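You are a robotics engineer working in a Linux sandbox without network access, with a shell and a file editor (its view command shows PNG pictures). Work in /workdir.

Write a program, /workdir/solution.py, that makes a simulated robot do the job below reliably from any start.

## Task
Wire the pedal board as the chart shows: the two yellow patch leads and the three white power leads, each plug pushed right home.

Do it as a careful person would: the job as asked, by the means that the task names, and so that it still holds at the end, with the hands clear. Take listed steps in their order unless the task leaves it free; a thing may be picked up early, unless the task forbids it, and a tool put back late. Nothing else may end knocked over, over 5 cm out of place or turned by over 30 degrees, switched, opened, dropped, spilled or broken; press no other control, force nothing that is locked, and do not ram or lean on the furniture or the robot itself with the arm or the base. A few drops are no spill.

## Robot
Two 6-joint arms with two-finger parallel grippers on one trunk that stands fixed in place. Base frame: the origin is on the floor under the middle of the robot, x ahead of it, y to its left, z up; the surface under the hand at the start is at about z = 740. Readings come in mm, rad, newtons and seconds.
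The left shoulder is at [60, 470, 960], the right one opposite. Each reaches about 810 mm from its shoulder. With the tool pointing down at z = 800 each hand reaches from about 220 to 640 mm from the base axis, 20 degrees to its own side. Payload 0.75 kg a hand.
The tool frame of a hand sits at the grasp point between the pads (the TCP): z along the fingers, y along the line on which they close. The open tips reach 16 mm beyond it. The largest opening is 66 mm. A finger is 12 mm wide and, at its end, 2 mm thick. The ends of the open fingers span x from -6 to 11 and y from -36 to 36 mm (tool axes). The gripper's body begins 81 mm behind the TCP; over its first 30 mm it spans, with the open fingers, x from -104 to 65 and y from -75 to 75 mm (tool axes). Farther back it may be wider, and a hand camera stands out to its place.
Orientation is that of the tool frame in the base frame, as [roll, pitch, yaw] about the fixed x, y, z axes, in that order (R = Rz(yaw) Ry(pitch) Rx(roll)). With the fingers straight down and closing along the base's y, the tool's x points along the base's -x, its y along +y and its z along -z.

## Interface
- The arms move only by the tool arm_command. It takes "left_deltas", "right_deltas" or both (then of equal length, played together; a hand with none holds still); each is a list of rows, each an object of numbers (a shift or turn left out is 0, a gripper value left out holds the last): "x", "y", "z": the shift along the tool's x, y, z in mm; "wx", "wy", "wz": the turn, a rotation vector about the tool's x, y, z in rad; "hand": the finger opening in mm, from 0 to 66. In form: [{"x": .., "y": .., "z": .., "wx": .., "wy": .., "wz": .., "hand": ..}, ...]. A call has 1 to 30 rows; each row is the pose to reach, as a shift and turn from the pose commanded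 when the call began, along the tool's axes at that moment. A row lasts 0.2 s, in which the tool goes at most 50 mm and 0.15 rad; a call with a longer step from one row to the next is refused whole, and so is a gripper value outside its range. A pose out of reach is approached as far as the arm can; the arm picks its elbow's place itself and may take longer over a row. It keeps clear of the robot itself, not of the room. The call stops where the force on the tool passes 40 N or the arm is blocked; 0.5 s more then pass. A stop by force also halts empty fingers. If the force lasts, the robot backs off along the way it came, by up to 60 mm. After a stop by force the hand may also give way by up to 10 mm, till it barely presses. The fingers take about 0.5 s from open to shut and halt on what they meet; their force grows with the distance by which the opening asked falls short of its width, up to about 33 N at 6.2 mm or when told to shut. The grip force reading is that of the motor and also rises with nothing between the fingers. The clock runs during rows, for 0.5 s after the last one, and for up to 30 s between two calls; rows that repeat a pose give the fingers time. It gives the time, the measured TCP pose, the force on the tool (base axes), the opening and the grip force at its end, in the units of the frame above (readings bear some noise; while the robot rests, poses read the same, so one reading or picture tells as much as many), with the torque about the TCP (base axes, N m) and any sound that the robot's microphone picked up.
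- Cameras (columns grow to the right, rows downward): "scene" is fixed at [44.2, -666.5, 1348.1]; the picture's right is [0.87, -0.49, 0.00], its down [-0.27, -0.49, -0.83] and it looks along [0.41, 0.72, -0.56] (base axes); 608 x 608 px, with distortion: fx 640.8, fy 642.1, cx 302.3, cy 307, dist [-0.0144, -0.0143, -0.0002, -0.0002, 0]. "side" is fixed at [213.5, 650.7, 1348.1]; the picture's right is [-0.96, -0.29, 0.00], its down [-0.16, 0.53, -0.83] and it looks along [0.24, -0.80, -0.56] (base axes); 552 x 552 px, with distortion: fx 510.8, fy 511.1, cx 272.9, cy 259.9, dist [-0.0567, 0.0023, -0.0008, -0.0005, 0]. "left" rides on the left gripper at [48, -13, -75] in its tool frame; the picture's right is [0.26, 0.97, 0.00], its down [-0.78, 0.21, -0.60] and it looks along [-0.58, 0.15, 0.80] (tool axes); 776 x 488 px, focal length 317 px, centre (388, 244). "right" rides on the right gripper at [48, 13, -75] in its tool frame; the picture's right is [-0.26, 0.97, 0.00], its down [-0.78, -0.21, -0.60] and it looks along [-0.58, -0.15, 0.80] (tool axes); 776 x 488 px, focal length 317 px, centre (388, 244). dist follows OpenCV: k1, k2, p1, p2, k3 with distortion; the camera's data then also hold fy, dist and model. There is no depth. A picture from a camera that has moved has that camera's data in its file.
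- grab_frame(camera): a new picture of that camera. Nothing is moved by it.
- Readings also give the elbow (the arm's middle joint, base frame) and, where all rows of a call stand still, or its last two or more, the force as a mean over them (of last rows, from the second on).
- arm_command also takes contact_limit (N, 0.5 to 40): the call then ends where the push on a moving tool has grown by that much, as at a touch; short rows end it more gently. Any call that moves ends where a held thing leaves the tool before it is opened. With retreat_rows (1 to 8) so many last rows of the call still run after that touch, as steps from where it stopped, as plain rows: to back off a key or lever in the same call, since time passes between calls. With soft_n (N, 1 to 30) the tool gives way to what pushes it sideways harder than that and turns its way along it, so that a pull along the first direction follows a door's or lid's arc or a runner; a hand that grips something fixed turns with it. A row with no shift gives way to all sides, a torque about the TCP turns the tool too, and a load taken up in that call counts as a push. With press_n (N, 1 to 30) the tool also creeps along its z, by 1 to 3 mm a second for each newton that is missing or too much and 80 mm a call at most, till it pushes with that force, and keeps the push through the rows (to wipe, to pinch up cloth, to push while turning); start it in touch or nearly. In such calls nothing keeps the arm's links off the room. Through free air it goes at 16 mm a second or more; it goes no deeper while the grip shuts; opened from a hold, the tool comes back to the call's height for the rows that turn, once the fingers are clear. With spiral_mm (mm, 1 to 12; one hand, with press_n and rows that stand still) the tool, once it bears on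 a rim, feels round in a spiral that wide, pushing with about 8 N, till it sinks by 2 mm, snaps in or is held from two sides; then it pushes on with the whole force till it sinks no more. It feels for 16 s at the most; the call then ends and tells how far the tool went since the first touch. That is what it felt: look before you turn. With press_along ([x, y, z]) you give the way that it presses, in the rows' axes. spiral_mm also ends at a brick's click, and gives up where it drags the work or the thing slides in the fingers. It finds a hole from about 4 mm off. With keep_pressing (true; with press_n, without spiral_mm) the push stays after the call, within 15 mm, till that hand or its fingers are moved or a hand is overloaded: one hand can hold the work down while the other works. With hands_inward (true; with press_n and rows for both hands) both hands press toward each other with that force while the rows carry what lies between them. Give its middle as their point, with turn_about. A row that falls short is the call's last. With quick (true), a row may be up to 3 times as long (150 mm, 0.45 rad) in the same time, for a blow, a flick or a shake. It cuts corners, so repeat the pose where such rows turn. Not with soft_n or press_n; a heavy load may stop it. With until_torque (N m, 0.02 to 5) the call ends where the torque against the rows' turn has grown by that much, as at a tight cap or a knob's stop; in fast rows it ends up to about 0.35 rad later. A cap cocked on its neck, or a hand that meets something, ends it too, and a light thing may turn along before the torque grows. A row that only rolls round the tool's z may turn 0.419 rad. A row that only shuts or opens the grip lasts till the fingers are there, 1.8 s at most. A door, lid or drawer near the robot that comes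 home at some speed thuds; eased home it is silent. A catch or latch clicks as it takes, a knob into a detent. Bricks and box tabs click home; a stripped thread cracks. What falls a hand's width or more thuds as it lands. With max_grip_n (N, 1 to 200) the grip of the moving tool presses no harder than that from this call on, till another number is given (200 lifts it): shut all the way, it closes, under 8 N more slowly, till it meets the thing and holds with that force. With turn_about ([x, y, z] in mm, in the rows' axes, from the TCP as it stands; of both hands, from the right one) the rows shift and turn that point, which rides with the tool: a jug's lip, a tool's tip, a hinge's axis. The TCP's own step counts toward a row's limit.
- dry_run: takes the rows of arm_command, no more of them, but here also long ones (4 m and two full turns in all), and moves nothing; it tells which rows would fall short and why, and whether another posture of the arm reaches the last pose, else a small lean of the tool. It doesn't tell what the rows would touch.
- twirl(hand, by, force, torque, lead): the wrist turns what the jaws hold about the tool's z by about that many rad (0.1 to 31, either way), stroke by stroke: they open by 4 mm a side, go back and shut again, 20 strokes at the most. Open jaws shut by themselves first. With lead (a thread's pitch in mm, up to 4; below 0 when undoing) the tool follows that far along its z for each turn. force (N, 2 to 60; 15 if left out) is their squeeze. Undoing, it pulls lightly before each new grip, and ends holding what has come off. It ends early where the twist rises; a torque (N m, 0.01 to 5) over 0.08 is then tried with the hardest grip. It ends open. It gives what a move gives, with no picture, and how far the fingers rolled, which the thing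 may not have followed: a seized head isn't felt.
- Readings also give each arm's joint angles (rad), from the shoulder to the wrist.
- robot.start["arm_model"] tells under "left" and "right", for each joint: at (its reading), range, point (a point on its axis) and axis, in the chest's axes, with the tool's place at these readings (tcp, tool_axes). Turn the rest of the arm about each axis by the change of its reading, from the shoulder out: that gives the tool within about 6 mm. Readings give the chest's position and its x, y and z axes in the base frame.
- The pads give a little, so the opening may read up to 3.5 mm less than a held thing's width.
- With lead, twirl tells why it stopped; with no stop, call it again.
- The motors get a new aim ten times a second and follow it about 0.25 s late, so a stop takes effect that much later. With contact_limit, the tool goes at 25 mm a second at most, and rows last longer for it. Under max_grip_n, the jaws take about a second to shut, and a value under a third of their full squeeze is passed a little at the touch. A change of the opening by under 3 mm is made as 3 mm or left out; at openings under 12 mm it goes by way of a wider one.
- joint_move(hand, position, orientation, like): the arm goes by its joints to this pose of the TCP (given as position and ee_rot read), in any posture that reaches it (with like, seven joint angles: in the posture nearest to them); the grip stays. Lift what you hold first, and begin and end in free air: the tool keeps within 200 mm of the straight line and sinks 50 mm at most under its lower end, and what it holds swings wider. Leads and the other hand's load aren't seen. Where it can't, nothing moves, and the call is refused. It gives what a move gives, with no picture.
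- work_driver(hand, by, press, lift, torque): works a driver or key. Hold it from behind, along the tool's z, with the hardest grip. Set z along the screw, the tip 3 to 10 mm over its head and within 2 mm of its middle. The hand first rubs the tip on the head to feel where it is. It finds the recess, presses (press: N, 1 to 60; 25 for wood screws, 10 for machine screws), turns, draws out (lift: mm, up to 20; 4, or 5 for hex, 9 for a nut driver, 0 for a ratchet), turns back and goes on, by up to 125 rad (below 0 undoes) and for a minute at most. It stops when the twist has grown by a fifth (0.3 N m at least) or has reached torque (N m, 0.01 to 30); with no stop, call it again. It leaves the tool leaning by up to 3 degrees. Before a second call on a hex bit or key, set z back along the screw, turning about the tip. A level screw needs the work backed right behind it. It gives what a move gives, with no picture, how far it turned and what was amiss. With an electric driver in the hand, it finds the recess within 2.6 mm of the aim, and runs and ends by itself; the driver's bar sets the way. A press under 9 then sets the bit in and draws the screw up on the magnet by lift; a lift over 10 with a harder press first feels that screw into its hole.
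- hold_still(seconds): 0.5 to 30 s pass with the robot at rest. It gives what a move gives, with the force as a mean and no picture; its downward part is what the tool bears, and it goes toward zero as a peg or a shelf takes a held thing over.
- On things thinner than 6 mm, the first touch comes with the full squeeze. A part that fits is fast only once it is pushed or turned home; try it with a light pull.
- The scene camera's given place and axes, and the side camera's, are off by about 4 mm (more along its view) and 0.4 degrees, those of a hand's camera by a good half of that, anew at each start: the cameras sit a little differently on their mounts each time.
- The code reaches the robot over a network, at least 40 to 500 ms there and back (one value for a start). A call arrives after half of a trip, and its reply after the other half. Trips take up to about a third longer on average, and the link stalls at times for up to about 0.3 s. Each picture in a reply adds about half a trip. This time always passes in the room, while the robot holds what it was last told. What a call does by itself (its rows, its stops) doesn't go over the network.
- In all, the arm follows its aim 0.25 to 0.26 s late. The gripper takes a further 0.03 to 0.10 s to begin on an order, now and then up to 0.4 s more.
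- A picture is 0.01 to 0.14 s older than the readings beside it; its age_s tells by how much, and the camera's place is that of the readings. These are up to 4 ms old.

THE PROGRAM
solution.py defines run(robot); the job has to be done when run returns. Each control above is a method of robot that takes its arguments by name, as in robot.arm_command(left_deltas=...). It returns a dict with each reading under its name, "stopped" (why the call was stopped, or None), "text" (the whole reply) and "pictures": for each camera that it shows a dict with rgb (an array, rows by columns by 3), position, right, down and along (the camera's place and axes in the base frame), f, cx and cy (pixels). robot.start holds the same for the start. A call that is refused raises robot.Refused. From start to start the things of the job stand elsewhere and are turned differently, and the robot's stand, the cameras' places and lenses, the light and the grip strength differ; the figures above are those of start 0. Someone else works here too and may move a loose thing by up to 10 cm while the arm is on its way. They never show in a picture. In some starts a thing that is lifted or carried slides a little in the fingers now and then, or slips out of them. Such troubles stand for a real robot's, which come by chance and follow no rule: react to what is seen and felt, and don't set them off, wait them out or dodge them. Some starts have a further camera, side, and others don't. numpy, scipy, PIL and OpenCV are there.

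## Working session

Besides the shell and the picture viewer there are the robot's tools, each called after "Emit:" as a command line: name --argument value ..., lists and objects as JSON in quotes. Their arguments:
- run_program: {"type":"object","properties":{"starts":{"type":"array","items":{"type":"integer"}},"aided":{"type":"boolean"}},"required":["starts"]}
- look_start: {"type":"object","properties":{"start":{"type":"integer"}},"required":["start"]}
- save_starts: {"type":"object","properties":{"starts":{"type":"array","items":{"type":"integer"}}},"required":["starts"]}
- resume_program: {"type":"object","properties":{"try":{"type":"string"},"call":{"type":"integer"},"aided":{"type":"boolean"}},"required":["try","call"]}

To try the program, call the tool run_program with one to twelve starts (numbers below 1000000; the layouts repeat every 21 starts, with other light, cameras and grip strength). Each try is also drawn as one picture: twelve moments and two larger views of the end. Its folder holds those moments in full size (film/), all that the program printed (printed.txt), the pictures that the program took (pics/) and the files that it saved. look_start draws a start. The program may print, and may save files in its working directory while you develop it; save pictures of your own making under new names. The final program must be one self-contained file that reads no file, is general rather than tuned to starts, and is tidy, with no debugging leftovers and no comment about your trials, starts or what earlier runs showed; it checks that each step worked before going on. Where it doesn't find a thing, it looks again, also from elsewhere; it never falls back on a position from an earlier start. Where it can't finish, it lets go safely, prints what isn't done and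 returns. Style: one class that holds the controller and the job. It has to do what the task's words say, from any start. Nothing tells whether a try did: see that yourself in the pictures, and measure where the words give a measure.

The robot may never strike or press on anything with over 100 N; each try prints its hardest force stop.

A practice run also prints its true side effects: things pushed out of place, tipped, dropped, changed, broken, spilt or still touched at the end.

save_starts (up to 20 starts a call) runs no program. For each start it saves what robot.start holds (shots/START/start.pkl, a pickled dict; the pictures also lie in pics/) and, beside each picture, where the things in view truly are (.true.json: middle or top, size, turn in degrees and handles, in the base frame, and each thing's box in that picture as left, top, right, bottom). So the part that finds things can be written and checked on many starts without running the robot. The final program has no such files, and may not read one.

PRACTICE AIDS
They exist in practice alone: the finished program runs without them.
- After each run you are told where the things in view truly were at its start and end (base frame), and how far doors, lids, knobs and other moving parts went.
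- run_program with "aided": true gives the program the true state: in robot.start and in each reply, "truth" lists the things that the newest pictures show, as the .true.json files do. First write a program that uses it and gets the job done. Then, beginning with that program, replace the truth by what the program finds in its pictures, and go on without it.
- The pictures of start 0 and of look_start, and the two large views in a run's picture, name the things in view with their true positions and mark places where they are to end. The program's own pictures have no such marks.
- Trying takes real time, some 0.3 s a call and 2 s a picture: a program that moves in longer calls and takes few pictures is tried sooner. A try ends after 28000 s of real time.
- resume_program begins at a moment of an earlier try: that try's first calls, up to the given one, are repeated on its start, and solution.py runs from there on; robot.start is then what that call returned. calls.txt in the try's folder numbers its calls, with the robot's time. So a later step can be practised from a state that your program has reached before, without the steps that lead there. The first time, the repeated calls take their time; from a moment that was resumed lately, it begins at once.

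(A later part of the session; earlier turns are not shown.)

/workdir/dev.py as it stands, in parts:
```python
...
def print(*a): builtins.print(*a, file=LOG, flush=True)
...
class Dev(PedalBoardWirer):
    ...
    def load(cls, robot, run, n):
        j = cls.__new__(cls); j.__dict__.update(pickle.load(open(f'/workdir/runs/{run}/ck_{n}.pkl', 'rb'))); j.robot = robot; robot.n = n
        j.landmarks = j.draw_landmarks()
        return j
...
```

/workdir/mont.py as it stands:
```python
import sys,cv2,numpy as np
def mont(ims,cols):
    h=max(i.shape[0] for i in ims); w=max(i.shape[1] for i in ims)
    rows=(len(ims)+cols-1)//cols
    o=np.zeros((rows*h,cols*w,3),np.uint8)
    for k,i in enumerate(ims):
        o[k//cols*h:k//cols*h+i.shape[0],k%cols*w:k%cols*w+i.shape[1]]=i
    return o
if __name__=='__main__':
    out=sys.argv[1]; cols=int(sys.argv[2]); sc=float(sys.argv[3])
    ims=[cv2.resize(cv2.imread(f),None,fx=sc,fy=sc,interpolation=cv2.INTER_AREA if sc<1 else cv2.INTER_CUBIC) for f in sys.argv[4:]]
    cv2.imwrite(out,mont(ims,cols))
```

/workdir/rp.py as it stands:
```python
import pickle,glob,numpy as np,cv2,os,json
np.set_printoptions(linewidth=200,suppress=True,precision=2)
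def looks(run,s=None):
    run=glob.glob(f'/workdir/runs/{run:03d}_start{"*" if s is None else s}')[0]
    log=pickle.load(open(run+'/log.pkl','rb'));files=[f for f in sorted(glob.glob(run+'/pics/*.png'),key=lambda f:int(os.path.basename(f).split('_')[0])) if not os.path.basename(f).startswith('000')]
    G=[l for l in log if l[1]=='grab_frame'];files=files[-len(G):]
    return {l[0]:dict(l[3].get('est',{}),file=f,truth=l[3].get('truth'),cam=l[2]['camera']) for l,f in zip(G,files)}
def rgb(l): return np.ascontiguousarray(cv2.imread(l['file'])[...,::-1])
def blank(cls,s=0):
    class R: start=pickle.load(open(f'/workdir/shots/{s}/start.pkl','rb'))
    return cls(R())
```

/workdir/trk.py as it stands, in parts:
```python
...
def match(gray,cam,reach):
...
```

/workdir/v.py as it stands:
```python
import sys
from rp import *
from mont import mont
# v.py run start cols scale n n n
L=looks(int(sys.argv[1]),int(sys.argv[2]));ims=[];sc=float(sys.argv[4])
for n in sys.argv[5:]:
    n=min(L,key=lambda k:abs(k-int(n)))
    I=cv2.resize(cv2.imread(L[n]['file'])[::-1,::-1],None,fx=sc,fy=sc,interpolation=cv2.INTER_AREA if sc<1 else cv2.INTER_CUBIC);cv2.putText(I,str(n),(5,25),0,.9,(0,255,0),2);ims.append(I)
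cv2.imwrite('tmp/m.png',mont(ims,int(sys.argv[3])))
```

View /workdir/runs/021_start14/film.png

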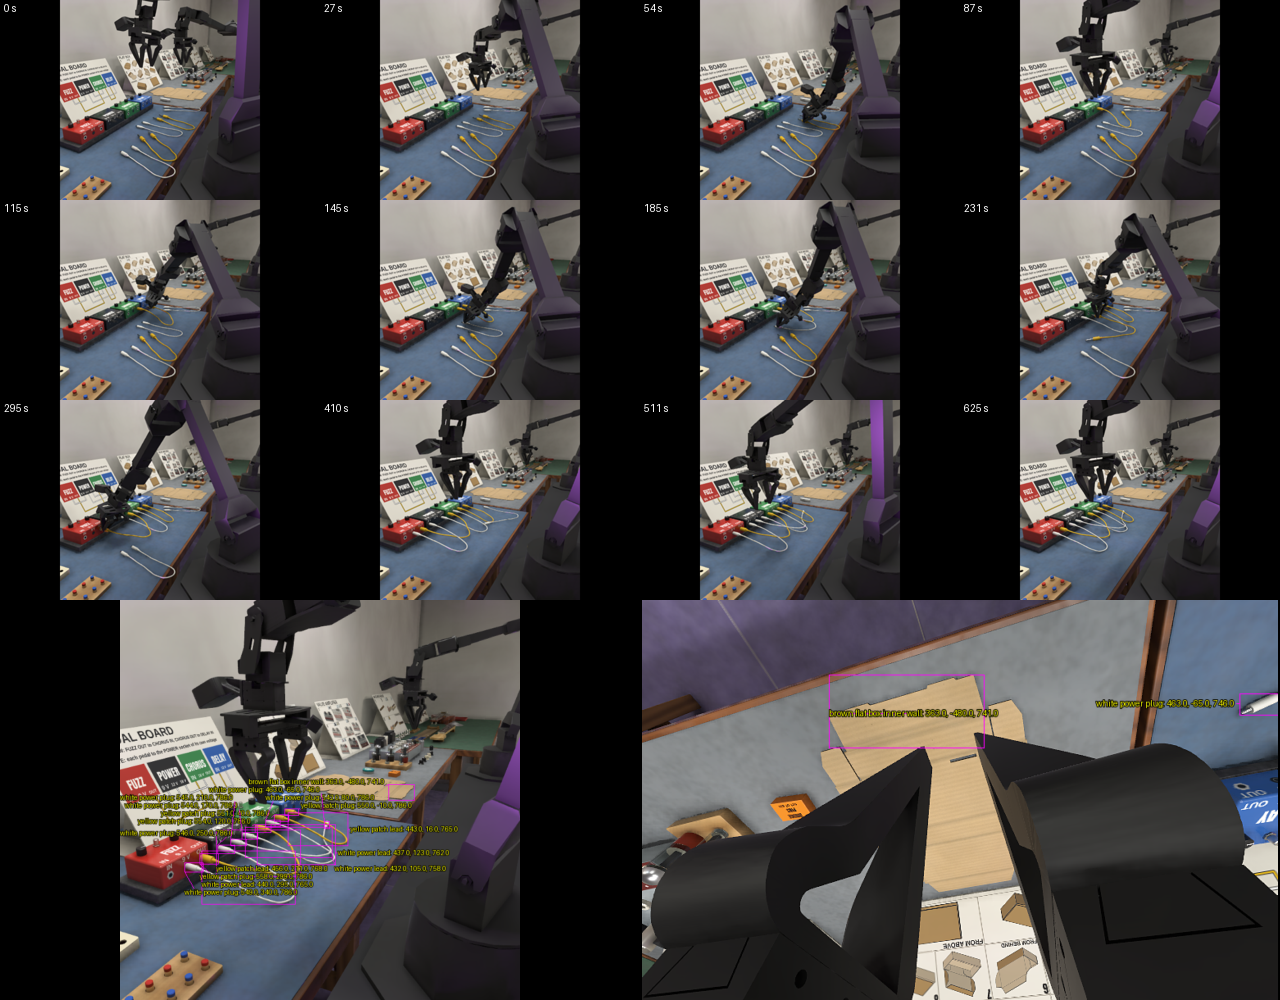

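```bash
cd /workdir && cat > s1.py <<'EOF'
import re,sys,glob
from rp import *
from job import *
rows=[];miss=[]
for d in sorted(glob.glob(f'runs/{sys.argv[1]}_start*')):
    s=int(d.split('start')[1]);L=looks(int(sys.argv[1]),s);last=None
    for l in open(d+'/log.txt'):
        m=re.match(r'    look (\d+)',l)
        if m: last=int(m.group(1))
        if l.startswith('     seen'):
            e=L[last];B=np.linalg.inv(e['board']);T=[]
            for t in e['truth'] or []:
                if 'plug' in t['name']:
                    T.append((t['name'][0],(B@np.r_[t['middle'],1])[:3]))
            got=set()
            for k,x,y,h,sh,sc in re.findall(r'([wy])\[(-?\d+) (-?\d+) (-?\d+)\]([\d.]+)/(\d+)',l):
                x,y,h,sh,sc=map(float,(x,y,h,sh,sc));c=np.array([x,y])-(13.5 if k=='w' else 3)*np.array([np.cos(np.radians(h)),np.sin(np.radians(h))])
                dd=[np.linalg.norm(c-p[:2]) if kk==k else 999 for kk,p in T]+[999];i=int(np.argmin(dd))
                ok=dd[i]<14
                if ok: got.add(i)
                rows.append((s,last,k,x,y,h,sh,sc,ok,y-e['camera'][1,3],x-e['camera'][0,3],T[i][1][2] if ok else 0))
            for i,(k,p) in enumerate(T):
                if i not in got and p[2]<-15 and abs(p[1]-e['camera'][1,3])<150 and p[0]>e['camera'][0,3]+30: miss.append((s,last,k,p.round(),(p-e['camera'][:3,3]).round()))
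pickle.dump((rows,miss),open('tmp/s1.pkl','wb'))
for k in 'wy':
    A=np.array([r[6:8] for r in rows if r[2]==k and r[8]]);print(k,'true',len(A),'share pct',np.percentile(A[:,0],[1,5,10,25,50]),'score pct',np.percentile(A[:,1],[0,1,5,25,50,100]))
    F=[r for r in rows if r[2]==k and not r[8]];print(' false',len(F))
    for r in sorted(F,key=lambda r:-r[6]*r[7])[:22]: print('   ',r[:8],round(r[9]),round(r[10]))
print(len(miss),'missed')
EOF
python3 s1.py 021
```

```text
Traceback (most recent call last):
  File "/workdir/s1.py", line 14, in <module>
    T.append((t['name'][0],(B@np.r_[t['middle'],1])[:3]))
                                    ~^^^^^^^^^^
KeyError: 'middle'
```

```bash
cd /workdir && python3 -c "
from rp import *
L=looks(21,14)
for t in L[252]['truth'][:6]: print(t)
"
```

```text
{'name': 'yellow patch lead', 'centre': [455.0, 211.0, 769.0], 'corners': [[415.0, 243.0, 754.0], [414.0, 183.0, 757.0], [522.0, 120.0, 786.0], [527.0, 300.0, 786.0]], 'top_z': 786.0}
{'name': 'yellow patch plug', 'centre': [558.0, 299.0, 786.0], 'size': [14.0, 14.0, 66.0], 'yaw': 89.0, 'tilt': 90, 'foot_top_z': [778.0, 794.0]}
{'name': 'yellow patch plug', 'centre': [554.0, 120.0, 786.0], 'size': [14.0, 14.0, 66.0], 'yaw': 88.0, 'tilt': 90, 'foot_top_z': [778.0, 794.0]}
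{'name': 'yellow patch lead', 'centre': [443.0, 16.0, 765.0], 'corners': [[380.0, 1.0, 746.0], [519.0, -10.0, 786.0], [520.0, 40.0, 786.0], [386.0, 37.0, 744.0]], 'top_z': 786.0}
{'name': 'yellow patch plug', 'centre': [551.0, 40.0, 786.0], 'size': [14.0, 14.0, 66.0], 'yaw': 89.0, 'tilt': 90, 'foot_top_z': [778.0, 794.0]}
{'name': 'yellow patch plug', 'centre': [550.0, -10.0, 786.0], 'size': [14.0, 14.0, 66.0], 'yaw': 89.0, 'tilt': 90, 'foot_top_z': [778.0, 794.0]}
```

```bash
cd /workdir && sed -i "s/t\['middle'\]/t['centre']/" s1.py && python3 s1.py 021 && python3 -c "
import pickle
r,m=pickle.load(open('tmp/s1.pkl','rb'))
for x in m[:45]: print(x)"
```

```text
w true 298 share pct [0.68 0.82 0.93 0.95 0.98] score pct [ 82.   111.88 124.85 146.   158.   207.  ]
 false 85
    (1, 12, 'w', -39.0, -401.0, 350.0, 0.86, 149.0) -343 153
    (18, 122, 'w', -49.0, -404.0, 127.0, 0.75, 163.0) -259 209
    (4, 6, 'w', -123.0, 211.0, 333.0, 0.95, 115.0) 21 63
    (14, 332, 'w', -58.0, 457.0, 95.0, 0.84, 125.0) 268 136
    (10, 105, 'w', -53.0, 404.0, 278.0, 0.75, 138.0) 420 170
    (18, 20, 'w', -65.0, -412.0, 346.0, 0.82, 125.0) -222 126
    (17, 9, 'w', -41.0, 387.0, 7.0, 0.73, 138.0) 331 160
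    (17, 27, 'w', -36.0, 420.0, 60.0, 0.61, 162.0) 272 224
    (6, 257, 'w', -35.0, 425.0, 364.0, 0.68, 145.0) 236 134
    (14, 300, 'w', -22.0, 453.0, 6.0, 0.64, 153.0) 193 126
    (14, 310, 'w', -21.0, 454.0, 6.0, 0.66, 141.0) 195 128
    (10, 6, 'w', -60.0, 435.0, 276.0, 0.66, 139.0) 249 126
    (14, 320, 'w', -23.0, 454.0, 6.0, 0.66, 138.0) 196 128
    (14, 330, 'w', -24.0, 453.0, 5.0, 0.68, 133.0) 195 126
    (14, 6, 'w', -57.0, 457.0, 95.0, 0.73, 122.0) 270 131
    (1, 100, 'w', -8.0, -411.0, 349.0, 0.75, 118.0) -444 156
    (18, 120, 'w', -67.0, -411.0, -9.0, 0.73, 120.0) -226 126
    (14, 330, 'w', -64.0, 450.0, 185.0, 0.66, 125.0) 192 86
    (6, 367, 'w', -29.0, 424.0, 364.0, 0.61, 135.0) 238 141
    (5, 9, 'w', -32.0, 387.0, 271.0, 0.64, 122.0) 329 163
    (14, 328, 'w', -12.0, 380.0, 275.0, 0.66, 115.0) -60 135
    (16, 118, 'w', -10.0, 44.0, 183.0, 0.61, 124.0) 127 136
y true 178 share pct [0.63 0.82 0.92 0.98 1.  ] score pct [107.   114.31 133.   150.   161.   227.  ]
 false 22
    (17, 601, 'y', -172.0, 460.0, 93.0, 0.64, 88.0) 276 19
    (4, 6, 'y', -173.0, 444.0, 95.0, 0.66, 82.0) 254 13
    (14, 6, 'y', -139.0, 460.0, 91.0, 0.7, 77.0) 273 49
    (17, 6, 'y', -171.0, 466.0, 93.0, 0.68, 76.0) 276 16
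    (3, 6, 'y', -128.0, 367.0, 265.0, 0.66, 78.0) 179 59
    (3, 156, 'y', -128.0, 368.0, 267.0, 0.64, 78.0) 226 56
    (9, 6, 'y', -137.0, 439.0, 91.0, 0.66, 75.0) 252 52
    (9, 9, 'y', -135.0, 319.0, 267.0, 0.64, 76.0) 262 59
    (6, 7, 'y', -158.0, 388.0, 268.0, 0.61, 79.0) 198 37
    (17, 412, 'y', -163.0, 350.0, 4.0, 0.61, 77.0) 15 100
    (17, 338, 'y', -168.0, 341.0, 268.0, 0.64, 73.0) 355 95
    (17, 423, 'y', -162.0, 350.0, 4.0, 0.61, 75.0) 16 103
    (16, 6, 'y', -128.0, 438.0, 93.0, 0.64, 71.0) 248 61
    (17, 348, 'y', -167.0, 341.0, 270.0, 0.61, 74.0) 156 27
    (17, 509, 'y', -167.0, 342.0, 270.0, 0.61, 74.0) 159 29
    (5, 7, 'y', -114.0, 474.0, 86.0, 0.61, 74.0) 286 78
    (17, 384, 'y', -160.0, 350.0, 3.0, 0.61, 73.0) 9 97
    (19, 71, 'y', -96.0, 327.0, 264.0, 0.61, 73.0) 256 106
    (1, 6, 'y', -94.0, 372.0, 260.0, 0.64, 69.0) 185 96
    (19, 6, 'y', -92.0, 446.0, 89.0, 0.66, 66.0) 261 95
    (17, 117, 'y', -163.0, 343.0, 268.0, 0.61, 71.0) 230 68
    (17, 537, 'y', -167.0, 342.0, 270.0, 0.61, 69.0) 158 29
152 missed
(1, 6, 'y', array([-75., 118., -41.]), array([ 115.,  -69., -257.]))
(1, 9, 'w', array([-87., -27., -45.]), array([ 100.,  -85., -260.]))
(1, 12, 'w', array([-81.,  22., -44.]), array([ 111.,   80., -260.]))
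(1, 45, 'w', array([-81.,  22., -44.]), array([ 112.,   73., -257.]))
(1, 45, 'w', array([-83., -25., -44.]), array([ 109.,   26., -257.]))
(1, 100, 'y', array([-72., 116., -42.]), array([  92.,   83., -256.]))
(1, 100, 'y', array([-93.,  74., -42.]), array([  71.,   41., -256.]))
(1, 100, 'w', array([-120.,  175.,  -44.]), array([  44.,  142., -258.]))
(1, 103, 'y', array([-71., 116., -42.]), array([ 121.,  -71., -256.]))
(1, 103, 'y', array([-93.,  74., -42.]), array([ 100., -114., -256.]))
(1, 161, 'w', array([-104.,  220.,  -44.]), array([  59.,  115., -259.]))
(1, 161, 'w', array([-119.,  174.,  -43.]), array([  44.,   69., -258.]))
(10, 6, 'y', array([-156.,  114.,  -41.]), array([  30.,  -72., -257.]))
(10, 6, 'y', array([-130.,   74.,  -41.]), array([  55., -113., -257.]))
(10, 9, 'w', array([-82., 205., -43.]), array([ 108.,  147., -256.]))
(10, 47, 'w', array([-135.,   -8.,  -43.]), array([  44.,  141., -260.]))
(10, 47, 'w', array([-109.,  -49.,  -42.]), array([  70.,  100., -259.]))
(10, 47, 'w', array([ -79., -214.,  -42.]), array([ 101.,  -65., -259.]))
(10, 47, 'w', array([ -74., -262.,  -43.]), array([ 105., -113., -260.]))
(10, 105, 'y', array([-155.,  112.,  -42.]), array([  69.,  128., -258.]))
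(10, 105, 'y', array([-129.,   72.,  -42.]), array([  94.,   88., -258.]))
(10, 162, 'w', array([-80., 204., -44.]), array([ 170.,  106., -263.]))
(10, 162, 'w', array([-75., 156., -44.]), array([ 176.,   59., -263.]))
(14, 47, 'w', array([-75.,  -3., -43.]), array([ 140.,  137., -259.]))
(14, 47, 'w', array([-77., -51., -43.]), array([ 138.,   89., -259.]))
(14, 47, 'w', array([ -92., -253.,  -43.]), array([ 124., -112., -259.]))
(14, 157, 'w', array([-143.,  202.,  -43.]), array([  93.,  122., -263.]))
(14, 157, 'w', array([-154.,  155.,  -42.]), array([  81.,   76., -262.]))
(16, 9, 'w', array([-83., 197., -44.]), array([ 110.,  141., -259.]))
(16, 9, 'w', array([-61., -23., -44.]), array([ 133.,  -79., -259.]))
(16, 9, 'w', array([-60., -71., -44.]), array([ 133., -127., -259.]))
(16, 14, 'w', array([-59., -70., -42.]), array([ 138.,  112., -261.]))
(16, 49, 'w', array([-60., -22., -40.]), array([ 156.,  -37., -253.]))
(16, 49, 'w', array([-59., -70., -40.]), array([ 157.,  -85., -253.]))
(16, 51, 'w', array([-60., -22., -41.]), array([ 134.,   60., -253.]))
(16, 51, 'w', array([-59., -70., -41.]), array([ 134.,   12., -253.]))
(16, 51, 'w', array([-108., -212.,  -41.]), array([  85., -130., -253.]))
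(16, 77, 'y', array([ -94., -108.,  -38.]), array([  53.,  -28., -251.]))
(16, 77, 'y', array([ -99., -155.,  -38.]), array([  48.,  -75., -251.]))
(16, 77, 'w', array([-108., -212.,  -40.]), array([  40., -132., -253.]))
(16, 80, 'y', array([ -94., -108.,  -38.]), array([ 103.,   75., -256.]))
(16, 80, 'y', array([ -99., -155.,  -38.]), array([  98.,   27., -256.]))
(16, 80, 'w', array([-56., -72., -39.]), array([ 141.,  111., -257.]))
(16, 118, 'y', array([ -94., -108.,  -38.]), array([  52.,  -25., -251.]))
(16, 118, 'y', array([ -99., -155.,  -38.]), array([  47.,  -73., -251.]))
```

```bash
cd /workdir && grep -vE '^      |^    look' runs/021_start17/log.txt | cut -c1-210 | awk '/^WIRE 2[0-9][0-9]/{p=1} p' | head -90; grep plan runs/021_start17/log.txt; grep ^WIRE runs/021_start17/log.txt | head -9
```

```text
WIRE 217 POWER 12 V 65.0 real 1113
 PICK 217 right tilt 40 at [-28 -169 345]
     fit white [-27.5 -180.0 -39.3] [318.6 0.1] 0.95
     fit white [-27.4 -179.5 -40.2] [318.5 0.4] 1.0
   picked 0.5 224 [-39.0 -167.0 -27.9]  F [-2.7 -4.7 3.3] w 9.2 24.4
     fit white [17.1 0.2 -12.3] [0.1 0.5] 0.68
     fit white [17.1 0.2 -12.4] [0.0 0.5] 0.75
 PUSH True snap True n 7 max 16 roll 20 q [0.98 1.08 0.84 -0.72 0.67 1.59] 240 [8.5 -0.4 -0.3] [0.3 0.1] F [-2.1 -5.4 1.6] w 9.2 23.6
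     seen w[-56 -220 310]0.93/168 w[-13 67 182]0.70/93 | gaps
  loose y[-99 -104 316]>-105 y[-153 -147 303]>-155 w[-56 -220 310]>-195
WIRE 244 DELAY IN -155.0 real 1289
 PICK 244 right tilt 40 at [-153 -147 303]
     fit yellow [-153.4 -146.8 -39.0] [303.4 -0.0] 0.0
   picked 56.8 246 [-162.8 -131.7 28.4]  F [0.7 0.0 2.0] w 21.8 0.1
! SETBACK 246 ['advance', 'wire', 'wire', 'pick', 'pick']
Setback: the plug is not where it was
     seen y[-131 -114 301]0.98/136 y[-79 -41 299]0.82/132 | gaps y-25:0.1 w-65:0.2
  loose y[-79 -41 299]>-105 y[-131 -114 301]>-155 w[-56 -220 310]>-195
WIRE 250 DELAY IN -155.0 real 1319
 PICK 250 right tilt 40 at [-131 -114 301]
     fit yellow [-131.1 -114.7 -40.2] [300.9 -1.9] 0.95
     fit yellow [-131.5 -113.5 -39.5] [300.9 -3.5] 0.93
   picked 2.1 259 [-140.7 -97.1 -26.3]  F [-4.5 -3.9 11.8] w 12.6 23.4
     fit yellow [18.3 -0.1 -13.0] [-0.8 -2.1] 0.8
     fit yellow [18.4 -0.2 -13.0] [-0.8 -1.9] 0.84
 PUSH True snap True n 14 max 22 roll 0 q [0.80 0.65 1.72 -1.21 0.54 1.83] 281 [32.0 -1.0 -0.2] [-0.5 0.0] F [-4.4 -3.4 4.0] w 12.6 23.6
     seen y[-64 17 26]0.77/115 | gaps y-25:0.0 w25:0.3 w-65:0.3
     seen y[-64 17 26]0.84/107 | gaps y-25:-0.0 w25:0.2 w-65:0.3
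  loose y[-64 17 26]>-105 w[-56 -220 310]>-195
WIRE 287 CHORUS OUT -105.0 real 1550
 PICK 287 right tilt 40 at [-64 17 26]
     fit yellow [-63.2 17.7 -39.7] [26.8 -7.0] 0.77
     fit yellow [-64.7 17.4 -39.2] [29.7 -2.4] 0.75
   picked 3.1 296 [-77.0 9.0 -25.3]  F [2.4 1.6 7.3] w 12.9 24.1
     fit yellow [17.6 -0.1 -6.1] [-0.5 35.4] 0.59
! SETBACK 299 ['advance', 'wire', 'wire', 'see_hold']
Setback: the plug sits badly in the fingers
 LAY 300 [-70.0 -110.0 -39.0 0.2 0.0]
! TEXT 303 right hand out of reach, approached as far as the arm can: row 1 (row 1: the arm can't take that pose from this posture; short by 0.0 mm and 0.07 rad)
! SETBACK 304 ['lay', 'lay', 'release', 'go', 'go']
Setback: the arm did not get there
     seen | gaps y-155:-0.3 y-25:-0.0 w25:0.2 w-65:0.2
     seen | gaps y-155:-0.1 y-25:-0.0 w25:0.2 w-65:0.2
     seen | gaps y-155:-0.1 y-25:0.2 w25:0.2 w-65:0.2
     seen | gaps y-155:-0.3 y-25:0.2 w25:0.2 w-65:0.2
     seen | gaps y-155:-0.1 y-25:0.2 w25:0.2 w-65:0.2
     seen | gaps y-155:-0.1 y-25:0.2 w25:0.5 w-65:0.4
     seen | gaps y-155:-0.1 y-25:-0.4 w105:-0.4 w25:0.4 w-65:0.1 w65:1.1
  find_board 323 right False [0.0 -51.2 3.2] -55.5
     seen | gaps y-155:-0.1 y-25:-0.4 w105:-0.4 w25:0.4 w-65:0.1 w65:1.1
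  loose y[-70 -110 13]>-105? w[-56 -220 310]>-195
WIRE 323 CHORUS OUT -105.0 real 1855
! SETBACK 323 ['advance', 'wire', 'wire']
Setback: the plug is not to be seen
     seen | gaps y-155:-0.2 y-25:-0.4 w105:-0.4 w25:0.4 w-65:0.2 w65:1.1
     seen | gaps y-155:-0.2 y-25:-0.4 w105:-0.4 w25:0.4 w-65:0.2 w65:1.1
     seen | gaps y-155:-0.2 y-25:0.0 w105:-0.4 w25:0.4 w-65:0.2 w65:1.1
     seen | gaps y-155:-0.6 y-25:0.0 w105:-0.4 w25:0.4 w-65:0.2 w65:1.1
     seen | gaps y-155:-0.2 y-25:0.0 w105:-0.4 w25:0.4 w-65:0.2 w65:1.1
     seen | gaps y-155:-0.2 y-25:0.1 w105:-0.4 w25:0.5 w-65:0.4 w65:1.1
     seen y[-168 341 268]0.64/73 | gaps y-155:-0.2 y-25:-0.1 w105:-0.3 w25:0.2 w-65:0.2 w65:1.1
  loose y[-168 341 268]>-105 w[-56 -220 310]>-195
WIRE 338 CHORUS OUT -105.0 real 1910
 PICK 338 left tilt 10 at [-168 341 268]
     fit yellow [-169.5 344.9 -38.8] [272.7 1.9] 0.52
   picked 56.7 340 [-167.2 356.8 27.9]  F [1.9 0.1 1.6] w 21.8 0.2
! SETBACK 340 ['advance', 'wire', 'wire', 'pick', 'pick']
Setback: the plug is not where it was
  find_board 344 left False [-0.1 -51.4 3.2] -56.3
     seen | gaps y-155:-0.2 y-25:-0.1 w105:-0.3 w25:0.2 w-65:0.2 w65:1.1
  find_board 346 left False [-0.1 -51.4 3.2] -56.3
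     seen | gaps y-155:-0.2 y-25:-0.1 w105:-0.3 w25:0.2 w-65:0.2 w65:1.1
     seen y[-167 341 270]0.61/74 | gaps y-155:-0.2 y155:-0.1 y-25:-0.1 w195:0.0 w105:-0.3 w25:0.2 w-65:0.2 w65:1.1
  loose y[-167 341 270]>-105 w[-56 -220 310]>-195
WIRE 348 DELAY 12 V -195.0 real 1959
 PICK 348 right tilt 40 at [-56 -220 310]
     fit white [-55.7 -219.5 -40.5] [309.7 -0.0] 0.0
   picked 53.5 350 [-69.2 -207.1 25.1]  F [-0.3 0.4 1.9] w 19.2 0.0
! SETBACK 350 ['advance', 'wire', 'wire', 'pick', 'pick']
Setback: the plug is not where it was
     seen w[-82 -250 314]0.95/140 | gaps y-155:-0.1 y155:-0.1 y-25:-0.1 w195:0.0 w105:-0.3 w25:0.2 w-65:0.2 w65:1.1
  loose y[-167 341 270]>-105 w[-82 -250 314]>-195
WIRE 354 DELAY 12 V -195.0 real 1984
 PICK 354 right tilt 40 at [-82 -250 314]
     fit white [-82.6 -249.0 -40.3] [313.6 0.7] 1.0
     fit white [-83.1 -248.4 -40.5] [313.4 -0.1] 1.0
   picked 0.4 361 [-95.2 -235.8 -28.1]  F [-2.0 -3.0 2.6] w 9.2 24.5
     fit white [18.9 0.0 -13.0] [-0.5 -1.4] 0.7
     fit white [19.1 -0.0 -13.0] [-0.4 -1.4] 0.75
 PUSH True snap True n 7 max 16 roll 0 q [0.74 0.58 1.85 -1.32 0.48 1.91] 376 [9.6 -0.4 -0.0] [-0.4 -0.1] F [-5.0 -1.7 3.3] w 9.2 24.0
  plan yellow [-126 -121 329] CHORUS OUT -105.0
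  plan yellow [-162 -161 329] DELAY IN -155.0
  plan yellow [-130 125 344] FUZZ OUT 155.0
  plan yellow [-144 79 343] CHORUS IN -25.0
  plan white [-74 273 353] FUZZ 9 V 195.0
  plan white [-80 225 353] POWER 9 V 105.0
  plan white [-56 -36 5] POWER 18 V 25.0
  plan white [-40 -83 9] CHORUS 18 V -65.0
  plan white [-30 -167 341] POWER 12 V 65.0
  plan white [-47 -212 340] DELAY 12 V -195.0
WIRE 32 POWER 18 V 25.0 real 190
WIRE 59 CHORUS 18 V -65.0 real 299
WIRE 83 CHORUS IN -25.0 real 418
WIRE 120 FUZZ OUT 155.0 real 604
WIRE 166 POWER 9 V 105.0 real 840
WIRE 192 FUZZ 9 V 195.0 real 971
WIRE 217 POWER 12 V 65.0 real 1113
WIRE 244 DELAY IN -155.0 real 1289
WIRE 250 DELAY IN -155.0 real 1319
```

```bash
cd /workdir && python3 v.py 21 17 3 0.62 12 15 244 246 250 252 287 289 292 299 308 312
```

```text
(no output)
```

View /workdir/tmp/m.png

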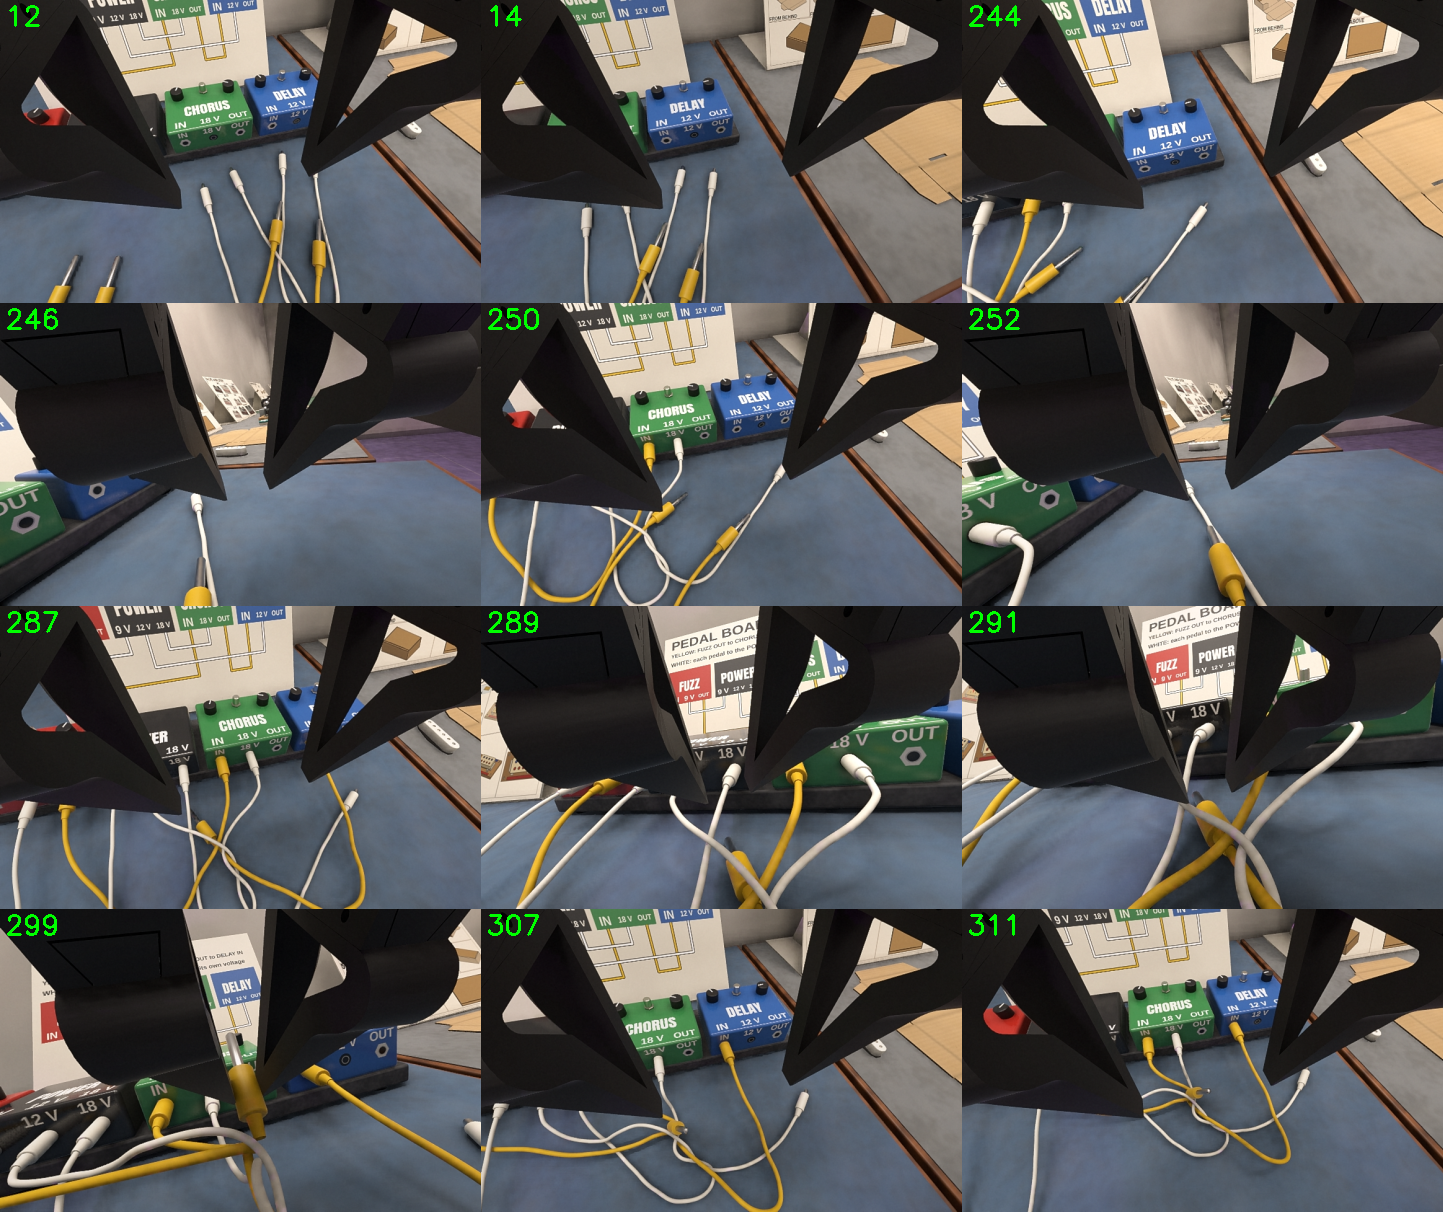

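```bash
cd /workdir && grep -vE '^    look|^      F' runs/021_start6/log.txt | cut -c1-200 | awk '/^WIRE 1[4-9][0-9]/{p=1} /^WIRE 3[0-9][0-9]/{p=0} p' | head -90; grep plan runs/021_start6/log.txt; grep ^WIRE runs/021_start6/log.txt
```

```text
WIRE 168 FUZZ OUT 155.0 real 797
 PICK 168 left tilt 30 at [-150 135 73]
     fit yellow [-150.7 135.2 -39.5] [74.0 0.4] 1.0
     fit yellow [-150.8 135.1 -39.6] [73.8 -0.2] 0.98
   picked -0.4 175 [-154.6 120.1 -28.4]  F [-4.2 6.4 4.3] w 12.5 31.3
     fit yellow [15.7 0.0 -11.6] [0.2 1.0] 0.82
     fit yellow [16.1 0.0 -11.6] [0.0 1.5] 0.8
      at   183 [0.4 -0.7 -0.3] [-0.1 0.0] F [-3.1 3.2 1.7] w 12.5 31.1
 PUSH True snap True n 14 max 19 roll 0 q [0.79 0.78 1.33 -0.49 0.70 1.18] 197 [32.1 0.6 -0.4] [0.4 -0.1] F [-4.5 3.2 1.3] w 12.5 31.2
  loose w[-69 -222 331]>65 w[-82 -236 355]>-195 w[-37 135 339]>195 w[-53 89 339]>105
WIRE 199 FUZZ 9 V 195.0 real 972
 PICK 199 left tilt 30 at [-37 135 339]
     fit white [-36.4 134.2 -39.8] [338.7 0.2] 0.75
     fit white [-36.2 134.1 -40.1] [338.9 0.3] 0.8
   picked 10.0 208 [-45.1 134.7 -18.0]  F [-1.0 -0.2 17.3] w 0.0 20.7
! SETBACK 208 ['wire', 'wire', 'pick', 'pick', 'check_grip']
Setback: the fingers do not hold the plug alone
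     seen w[-53 89 338]0.98/178 w[-36 134 339]0.84/145 | gaps y-155:-0.4 y155:0.1 w-65:0.3
  loose w[-69 -222 331]>65 w[-82 -236 355]>-195 w[-36 134 339]>195 w[-53 89 338]>105
WIRE 212 FUZZ 9 V 195.0 real 1053
 PICK 212 left tilt 30 at [-36 134 339]
     fit white [-36.3 133.2 -39.2] [338.8 0.5] 0.77
     fit white [-36.7 134.1 -39.9] [338.9 0.2] 0.8
! STOP 217 stopped in row 4 (left hand): the force on the tool passed its limit at 48 N (the readings are from after the stop); the commanded pose is now the measured one
! TEXT 217 stopped in row 4 (left hand): the force on the tool passed its limit at 48 N (the readings are from after the stop); the commanded pose is now the measured one
   picked 33.9 217 [-48.2 140.8 5.9]  F [-12.2 8.9 13.5] w 20.0 3.4
! SETBACK 217 ['wire', 'pick', 'pick', 'go', 'go']
Setback: stopped in row 4 (left hand): the force on the tool passed its limit at 48 N (the readings are from after the stop); the commanded pose is now the measured one
     seen w[-53 89 338]0.98/177 w[-37 133 339]0.82/139 | gaps y-155:-0.4 y155:0.4 w-65:0.3
  loose w[-69 -222 331]>65 w[-82 -236 355]>-195 w[-37 133 339]>195 w[-53 89 338]>105
WIRE 222 FUZZ 9 V 195.0 real 1099
 PICK 222 left tilt 30 at [-37 133 339]
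     fit white [-37.1 133.6 -39.7] [338.8 0.0] 0.75
     fit white [-37.2 133.3 -39.9] [338.8 0.1] 0.8
   picked 4.9 231 [-49.0 134.6 -23.1]  F [-0.5 -1.5 15.3] w 9.8 31.1
     fit white [14.2 -0.3 -14.1] [-0.0 6.5] 0.8
     fit white [14.6 -0.2 -14.3] [-0.1 6.8] 0.8
      at   239 [0.4 -0.5 -5.7] [0.0 -0.5] F [-6.5 3.7 4.4] w 9.8 30.7
 PUSH True snap False n 10 max 22 roll 0 q [0.71 0.78 1.38 -0.37 0.68 1.03] 249 [12.9 -0.5 -23.4] [0.7 -0.4] F [-7.7 5.0 7.1] w 9.8 30.4
     fit white [16.9 -0.2 -13.5] [0.2 13.8] 0.2
! SETBACK 250 ['wire', 'insert', 'make_fast', 'make_fast', 'see_hold']
Setback: the plug sits badly in the fingers
 LAY 251 [-70.0 205.0 -40.5 0.6 0.0]
     seen w[-50 88 350]0.98/188 w[-58 230 54]0.95/160 w[-35 425 364]0.68/145 | gaps y-155:-0.4 y155:0.5 w-65:0.3
  loose w[-69 -222 331]>65 w[-82 -236 355]>-195 w[-58 230 54]>195 w[-50 88 350]>105
WIRE 257 POWER 9 V 105.0 real 1355
 PICK 257 left tilt 40 at [-50 88 350]
     fit white [-49.9 88.4 -40.1] [350.0 0.3] 0.95
     fit white [-50.4 88.4 -40.3] [350.2 0.1] 0.91
   picked 0.0 265 [-68.9 89.3 -28.4]  F [-4.3 3.6 5.1] w 9.8 30.8
     fit white [20.0 -0.2 -10.9] [0.0 1.1] 0.86
     fit white [20.3 -0.2 -10.8] [0.0 1.3] 0.93
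      at   273 [-0.4 -0.3 -0.5] [0.2 -0.1] F [-7.5 7.0 4.7] w 9.8 31.5
 PUSH True snap True n 7 max 16 roll 0 q [0.90 0.87 1.24 -0.76 0.71 1.47] 280 [9.2 -0.2 -0.2] [0.3 -0.3] F [-4.3 1.3 3.0] w 9.8 30.8
     seen w[-31 219 46]0.98/186 w[-26 424 365]0.64/108 | gaps y-155:-0.4 y155:0.5 w-65:0.3
  loose w[-69 -222 331]>65 w[-82 -236 355]>-195 w[-31 219 46]>195
WIRE 284 POWER 12 V 65.0 real 1504
 PICK 284 right tilt 40 at [-69 -222 331]
     fit white [-69.5 -221.8 -40.3] [329.7 -1.6] 0.86
     fit white [-70.2 -221.1 -40.3] [329.5 -2.3] 0.98
   picked -0.4 291 [-85.4 -210.6 -28.8]  F [-2.0 -2.2 3.6] w 9.8 31.0
     fit white [19.0 0.2 -11.7] [-0.0 0.1] 0.89
     fit white [19.0 0.2 -11.7] [-0.1 -0.1] 0.93
      at   300 [-0.4 0.9 0.0] [-0.6 -0.1] F [-6.4 -7.9 5.1] w 9.8 30.7
 PUSH True snap True n 6 max 13 roll 10 q [0.96 1.01 0.98 -0.76 0.76 1.41] 306 [9.2 -0.4 -0.0] [0.1 -0.1] F [-2.3 -2.1 1.6] w 9.8 31.0
     seen w[-71 -246 289]0.93/145 | gaps y-155:-0.4 y155:0.5 w-65:0.3
  loose w[-71 -246 289]>-195 w[-31 219 46]>195
  plan yellow [-122 -84 34] CHORUS OUT -105.0
  plan yellow [-96 -123 34] DELAY IN -155.0
  plan yellow [-147 123 -1] FUZZ OUT 155.0
  plan yellow [-147 75 -0] CHORUS IN -25.0
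  plan white [-63 12 343] POWER 18 V 25.0
  plan white [-77 -34 343] CHORUS 18 V -65.0
  plan white [-95 -192 -3] POWER 12 V 65.0
  plan white [-96 -228 -2] DELAY 12 V -195.0
  plan white [-35 133 339] FUZZ 9 V 195.0
  plan white [-53 89 339] POWER 9 V 105.0
WIRE 14 DELAY IN -155.0 real 80
WIRE 52 CHORUS OUT -105.0 real 239
WIRE 82 CHORUS 18 V -65.0 real 396
WIRE 110 POWER 18 V 25.0 real 516
WIRE 135 CHORUS IN -25.0 real 631
WIRE 168 FUZZ OUT 155.0 real 797
WIRE 199 FUZZ 9 V 195.0 real 972
WIRE 212 FUZZ 9 V 195.0 real 1053
WIRE 222 FUZZ 9 V 195.0 real 1099
WIRE 257 POWER 9 V 105.0 real 1355
WIRE 284 POWER 12 V 65.0 real 1504
WIRE 310 DELAY 12 V -195.0 real 1660
WIRE 346 FUZZ 9 V 195.0 real 1864
WIRE 367 FUZZ 9 V 195.0 real 1978
```

```bash
cd /workdir && grep -vE '^      F' runs/021_start6/log.txt | cut -c1-200 | awk '/^WIRE 346/{p=1} p' | head -42;  awk '/^WIRE 222/{p=1} /^WIRE 257/{p=0} p' runs/021_start6/log.txt | cut -c1-150 | head -28; python3 v.py 21 6 3 0.62 7 201 203 234 236 250 348 350 367
```

```text
WIRE 346 FUZZ 9 V 195.0 real 1864
 PICK 346 left tilt 40 at [-31 219 46]
    look 348 left m=3 tcp [-46.0 205.9 27.5] corr [0.4 0.3 0.5] [-1 -1 1] board [-0.5 -90.2 3.6] -13.3
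     fit white [-32.5 219.7 -34.9] [50.7 11.5] 0.95
    look 350 left m=0 tcp [-44.9 206.5 -6.7] corr [0.0 0.0 0.0] [0 0 0] board [-0.5 -90.2 3.6] -13.3
     fit white [-33.4 219.0 -34.7] [51.0 12.5] 0.95
   picked -1.7 355 [-45.2 206.7 -28.2]  F [1.0 -1.2 6.7] w 9.8 30.8
    look 358 left m=4 tcp [-41.1 196.5 37.8] corr [-0.5 0.0 -0.3] [1 1 -2] board [-0.5 -90.2 3.6] -13.4
     fit white [19.2 -0.2 -7.0] [0.3 12.7] 0.84
    look 360 left m=3 tcp [-35.1 195.0 7.7] corr [0.3 -0.3 0.3] [-0 -1 -1] board [-0.6 -90.2 3.6] -13.4
     fit white [19.9 0.0 -6.9] [0.3 14.4] 0.75
! SETBACK 360 ['advance', 'wire', 'wire', 'insert', 'see_hold']
Setback: the plug sits badly in the fingers
 LAY 361 [-70.0 205.0 -40.5 0.5 0.0]
    look 367 left m=9 tcp [-120.0 198.8 141.2] corr [-0.5 -0.1 -0.4] [1 2 -0] board [-0.6 -90.1 3.7] -13.2
     seen w[-64 212 45]0.95/164 w[-29 424 364]0.61/135 | gaps y-155:-0.4 y155:0.6 w-65:0.3
  loose w[-64 212 45]>195
WIRE 367 FUZZ 9 V 195.0 real 1978
 PICK 367 left tilt 40 at [-64 212 45]
    look 369 left m=2 tcp [-77.4 199.6 27.0] corr [0.4 0.2 0.3] [1 -1 -0] board [-0.7 -90.0 3.6] -12.9
     fit white [-64.0 211.6 -40.3] [45.4 -0.0] 0.98
    look 371 left m=0 tcp [-76.5 199.6 -10.9] corr [0.0 0.0 0.0] [0 0 0] board [-0.7 -90.0 3.6] -12.9
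     fit white [-64.3 211.1 -40.7] [45.6 -0.8] 0.93
   picked 0.3 374 [-76.7 198.7 -28.1]  F [-2.7 4.7 4.2] w 9.8 30.8
    look 377 left m=6 tcp [-42.4 194.6 42.2] corr [-0.6 -0.0 0.3] [-2 1 -1] board [-0.8 -89.9 3.8] -12.5
     fit white [17.3 -0.1 -12.3] [0.2 0.3] 0.8
    look 379 left m=2 tcp [-33.5 195.2 11.8] corr [0.4 0.1 0.2] [-0 -0 1] board [-0.8 -89.9 3.8] -12.4
     fit white [17.3 -0.1 -12.2] [0.2 0.4] 0.84
      at   382 [-0.5 -0.4 -0.5] [-0.2 -0.1] F [-8.3 5.6 5.7] w 9.8 31.1
 PUSH True snap True n 6 max 13 roll 0 q [0.78 0.68 1.62 -1.00 0.51 1.65] 388 [8.8 -0.0 -0.1] [0.1 0.0] F [-3.1 2.3 0.9] w 9.8 31.1
    look 392 right m=10 tcp [-111.5 -173.1 143.3] corr [-0.2 -0.1 -0.2] [-0 1 -1] board [-0.8 -89.9 3.8] -12.4
     seen | gaps y-155:0.1 w-195:0.1
    look 395 right m=12 tcp [-111.1 -85.9 139.3] corr [-0.2 -0.0 -0.5] [-0 1 0] board [-0.8 -89.8 3.8] -12.3
     seen | gaps y-105:-0.3 y-155:0.0 y-25:-0.3 w-65:0.3 w-195:0.1
    look 397 right m=12 tcp [-122.4 32.8 138.4] corr [-0.2 0.1 -0.1] [-0 -0 -1] board [-0.7 -89.7 3.8] -12.1
     seen | gaps y-105:-0.3 y-155:0.0 y-25:-0.5 w25:0.4 w-65:0.3 w65:0.1 w-195:0.1
    look 400 left m=13 tcp [-112.8 121.0 137.0] corr [-0.5 -0.3 0.0] [0 0 -1] board [-0.7 -89.7 3.8] -12.1
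     seen | gaps y-105:-0.3 y-155:0.0 y155:0.4 y-25:-0.5 w25:0.4 w-65:0.3 w65:0.3 w-195:0.1 w195:0.4 w105:0.2
INSPECT 400 y-105:-0.3 y-155:0.0 y155:0.4 y-25:-0.5 w25:0.4 w-65:0.3 w65:0.3 w-195:0.1 w195:0.4 w105:0.2
END real 2098 calls 401
WIRE 222 FUZZ 9 V 195.0 real 1099
 PICK 222 left tilt 30 at [-37 133 339]
    look 224 left m=5 tcp [-50.5 141.4 21.4] corr [0.2 -0.4 0.3] [-1 -1 -1] board [-0.5 -89.4 3.5] -14.8
     fit white [-37.1 133.6 -39.7] [338.8 0.0] 0.75
    look 226 left m=0 tcp [-52.8 137.1 -8.0] corr [0.0 0.0 0.0] [0 0 0] board [-0.5 -89.4 3.5] -14.8
     fit white [-37.2 133.3 -39.9] [338.8 0.1] 0.8
   picked 4.9 231 [-49.0 134.6 -23.1]  F [-0.5 -1.5 15.3] w 9.8 31.1
    look 234 left m=3 tcp [-42.3 197.3 30.8] corr [0.2 0.1 -0.2] [-1 0 1] board [-0.5 -89.5 3.6] -14.8
     fit white [14.2 -0.3 -14.1] [-0.0 6.5] 0.8
    look 236 left m=3 tcp [-31.1 196.7 7.6] corr [0.3 -0.1 0.1] [-1 -1 0] board [-0.5 -89.5 3.7] -14.6
     fit white [14.6 -0.2 -14.3] [-0.1 6.8] 0.8
      at   239 [0.4 -0.5 -5.7] [0.0 -0.5] F [-6.5 3.7 4.4] w 9.8 30.7
      F  4 240 [1.0 -0.2 -6.7] [0.6 -0.3] F [-6.9 1.6 6.7] w 9.8 31.1
      F  7 241 [2.4 0.1 -7.1] [0.6 -0.0] F [-8.4 -1.9 5.7] w 9.8 30.6
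      F 10 242 [3.0 0.2 -8.8] [0.8 -0.2] F [-11.9 -1.1 5.0] w 9.8 30.7
      F 13 243 [4.4 0.4 -12.0] [0.4 -0.2] F [-14.6 -0.1 5.4] w 9.8 31.4
      F 16 244 [6.9 0.2 -14.9] [0.7 -0.1] F [-15.5 -2.7 3.6] w 9.8 31.1
      F 16 245 [7.7 0.3 -16.0] [0.5 0.1] F [-15.7 -0.1 4.3] w 9.8 30.9
      F 19 246 [9.9 0.6 -17.6] [0.5 0.2] F [-19.8 0.1 5.3] w 9.8 31.4
      F 19 247 [11.9 0.8 -18.6] [0.7 0.2] F [-22.4 1.1 6.8] w 9.8 31.4
      F 22 248 [14.0 0.8 -19.5] [0.5 0.1] F [-26.9 2.0 7.2] w 9.8 31.1
      F  0 249 [12.9 -0.5 -23.4] [0.7 -0.4] F [-7.7 5.0 7.1] w 9.8 30.4
 PUSH True snap False n 10 max 22 roll 0 q [0.71 0.78 1.38 -0.37 0.68 1.03] 249 [12.9 -0.5 -23.4] [0.7 -0.4] F [-7.7 5.0 7.1] w 9.8 30.4
    look 250 left m=2 tcp [-10.0 194.1 -6.6] corr [-1.2 -0.4 0.7] [-1 -1 3] board [0.3 -89.4 3.8] -17.7
     fit white [16.9 -0.2 -13.5] [0.2 13.8] 0.2
! SETBACK 250 ['wire', 'insert', 'make_fast', 'make_fast', 'see_hold']
Setback: the plug sits badly in the fingers
 LAY 251 [-70.0 205.0 -40.5 0.6 0.0]
```

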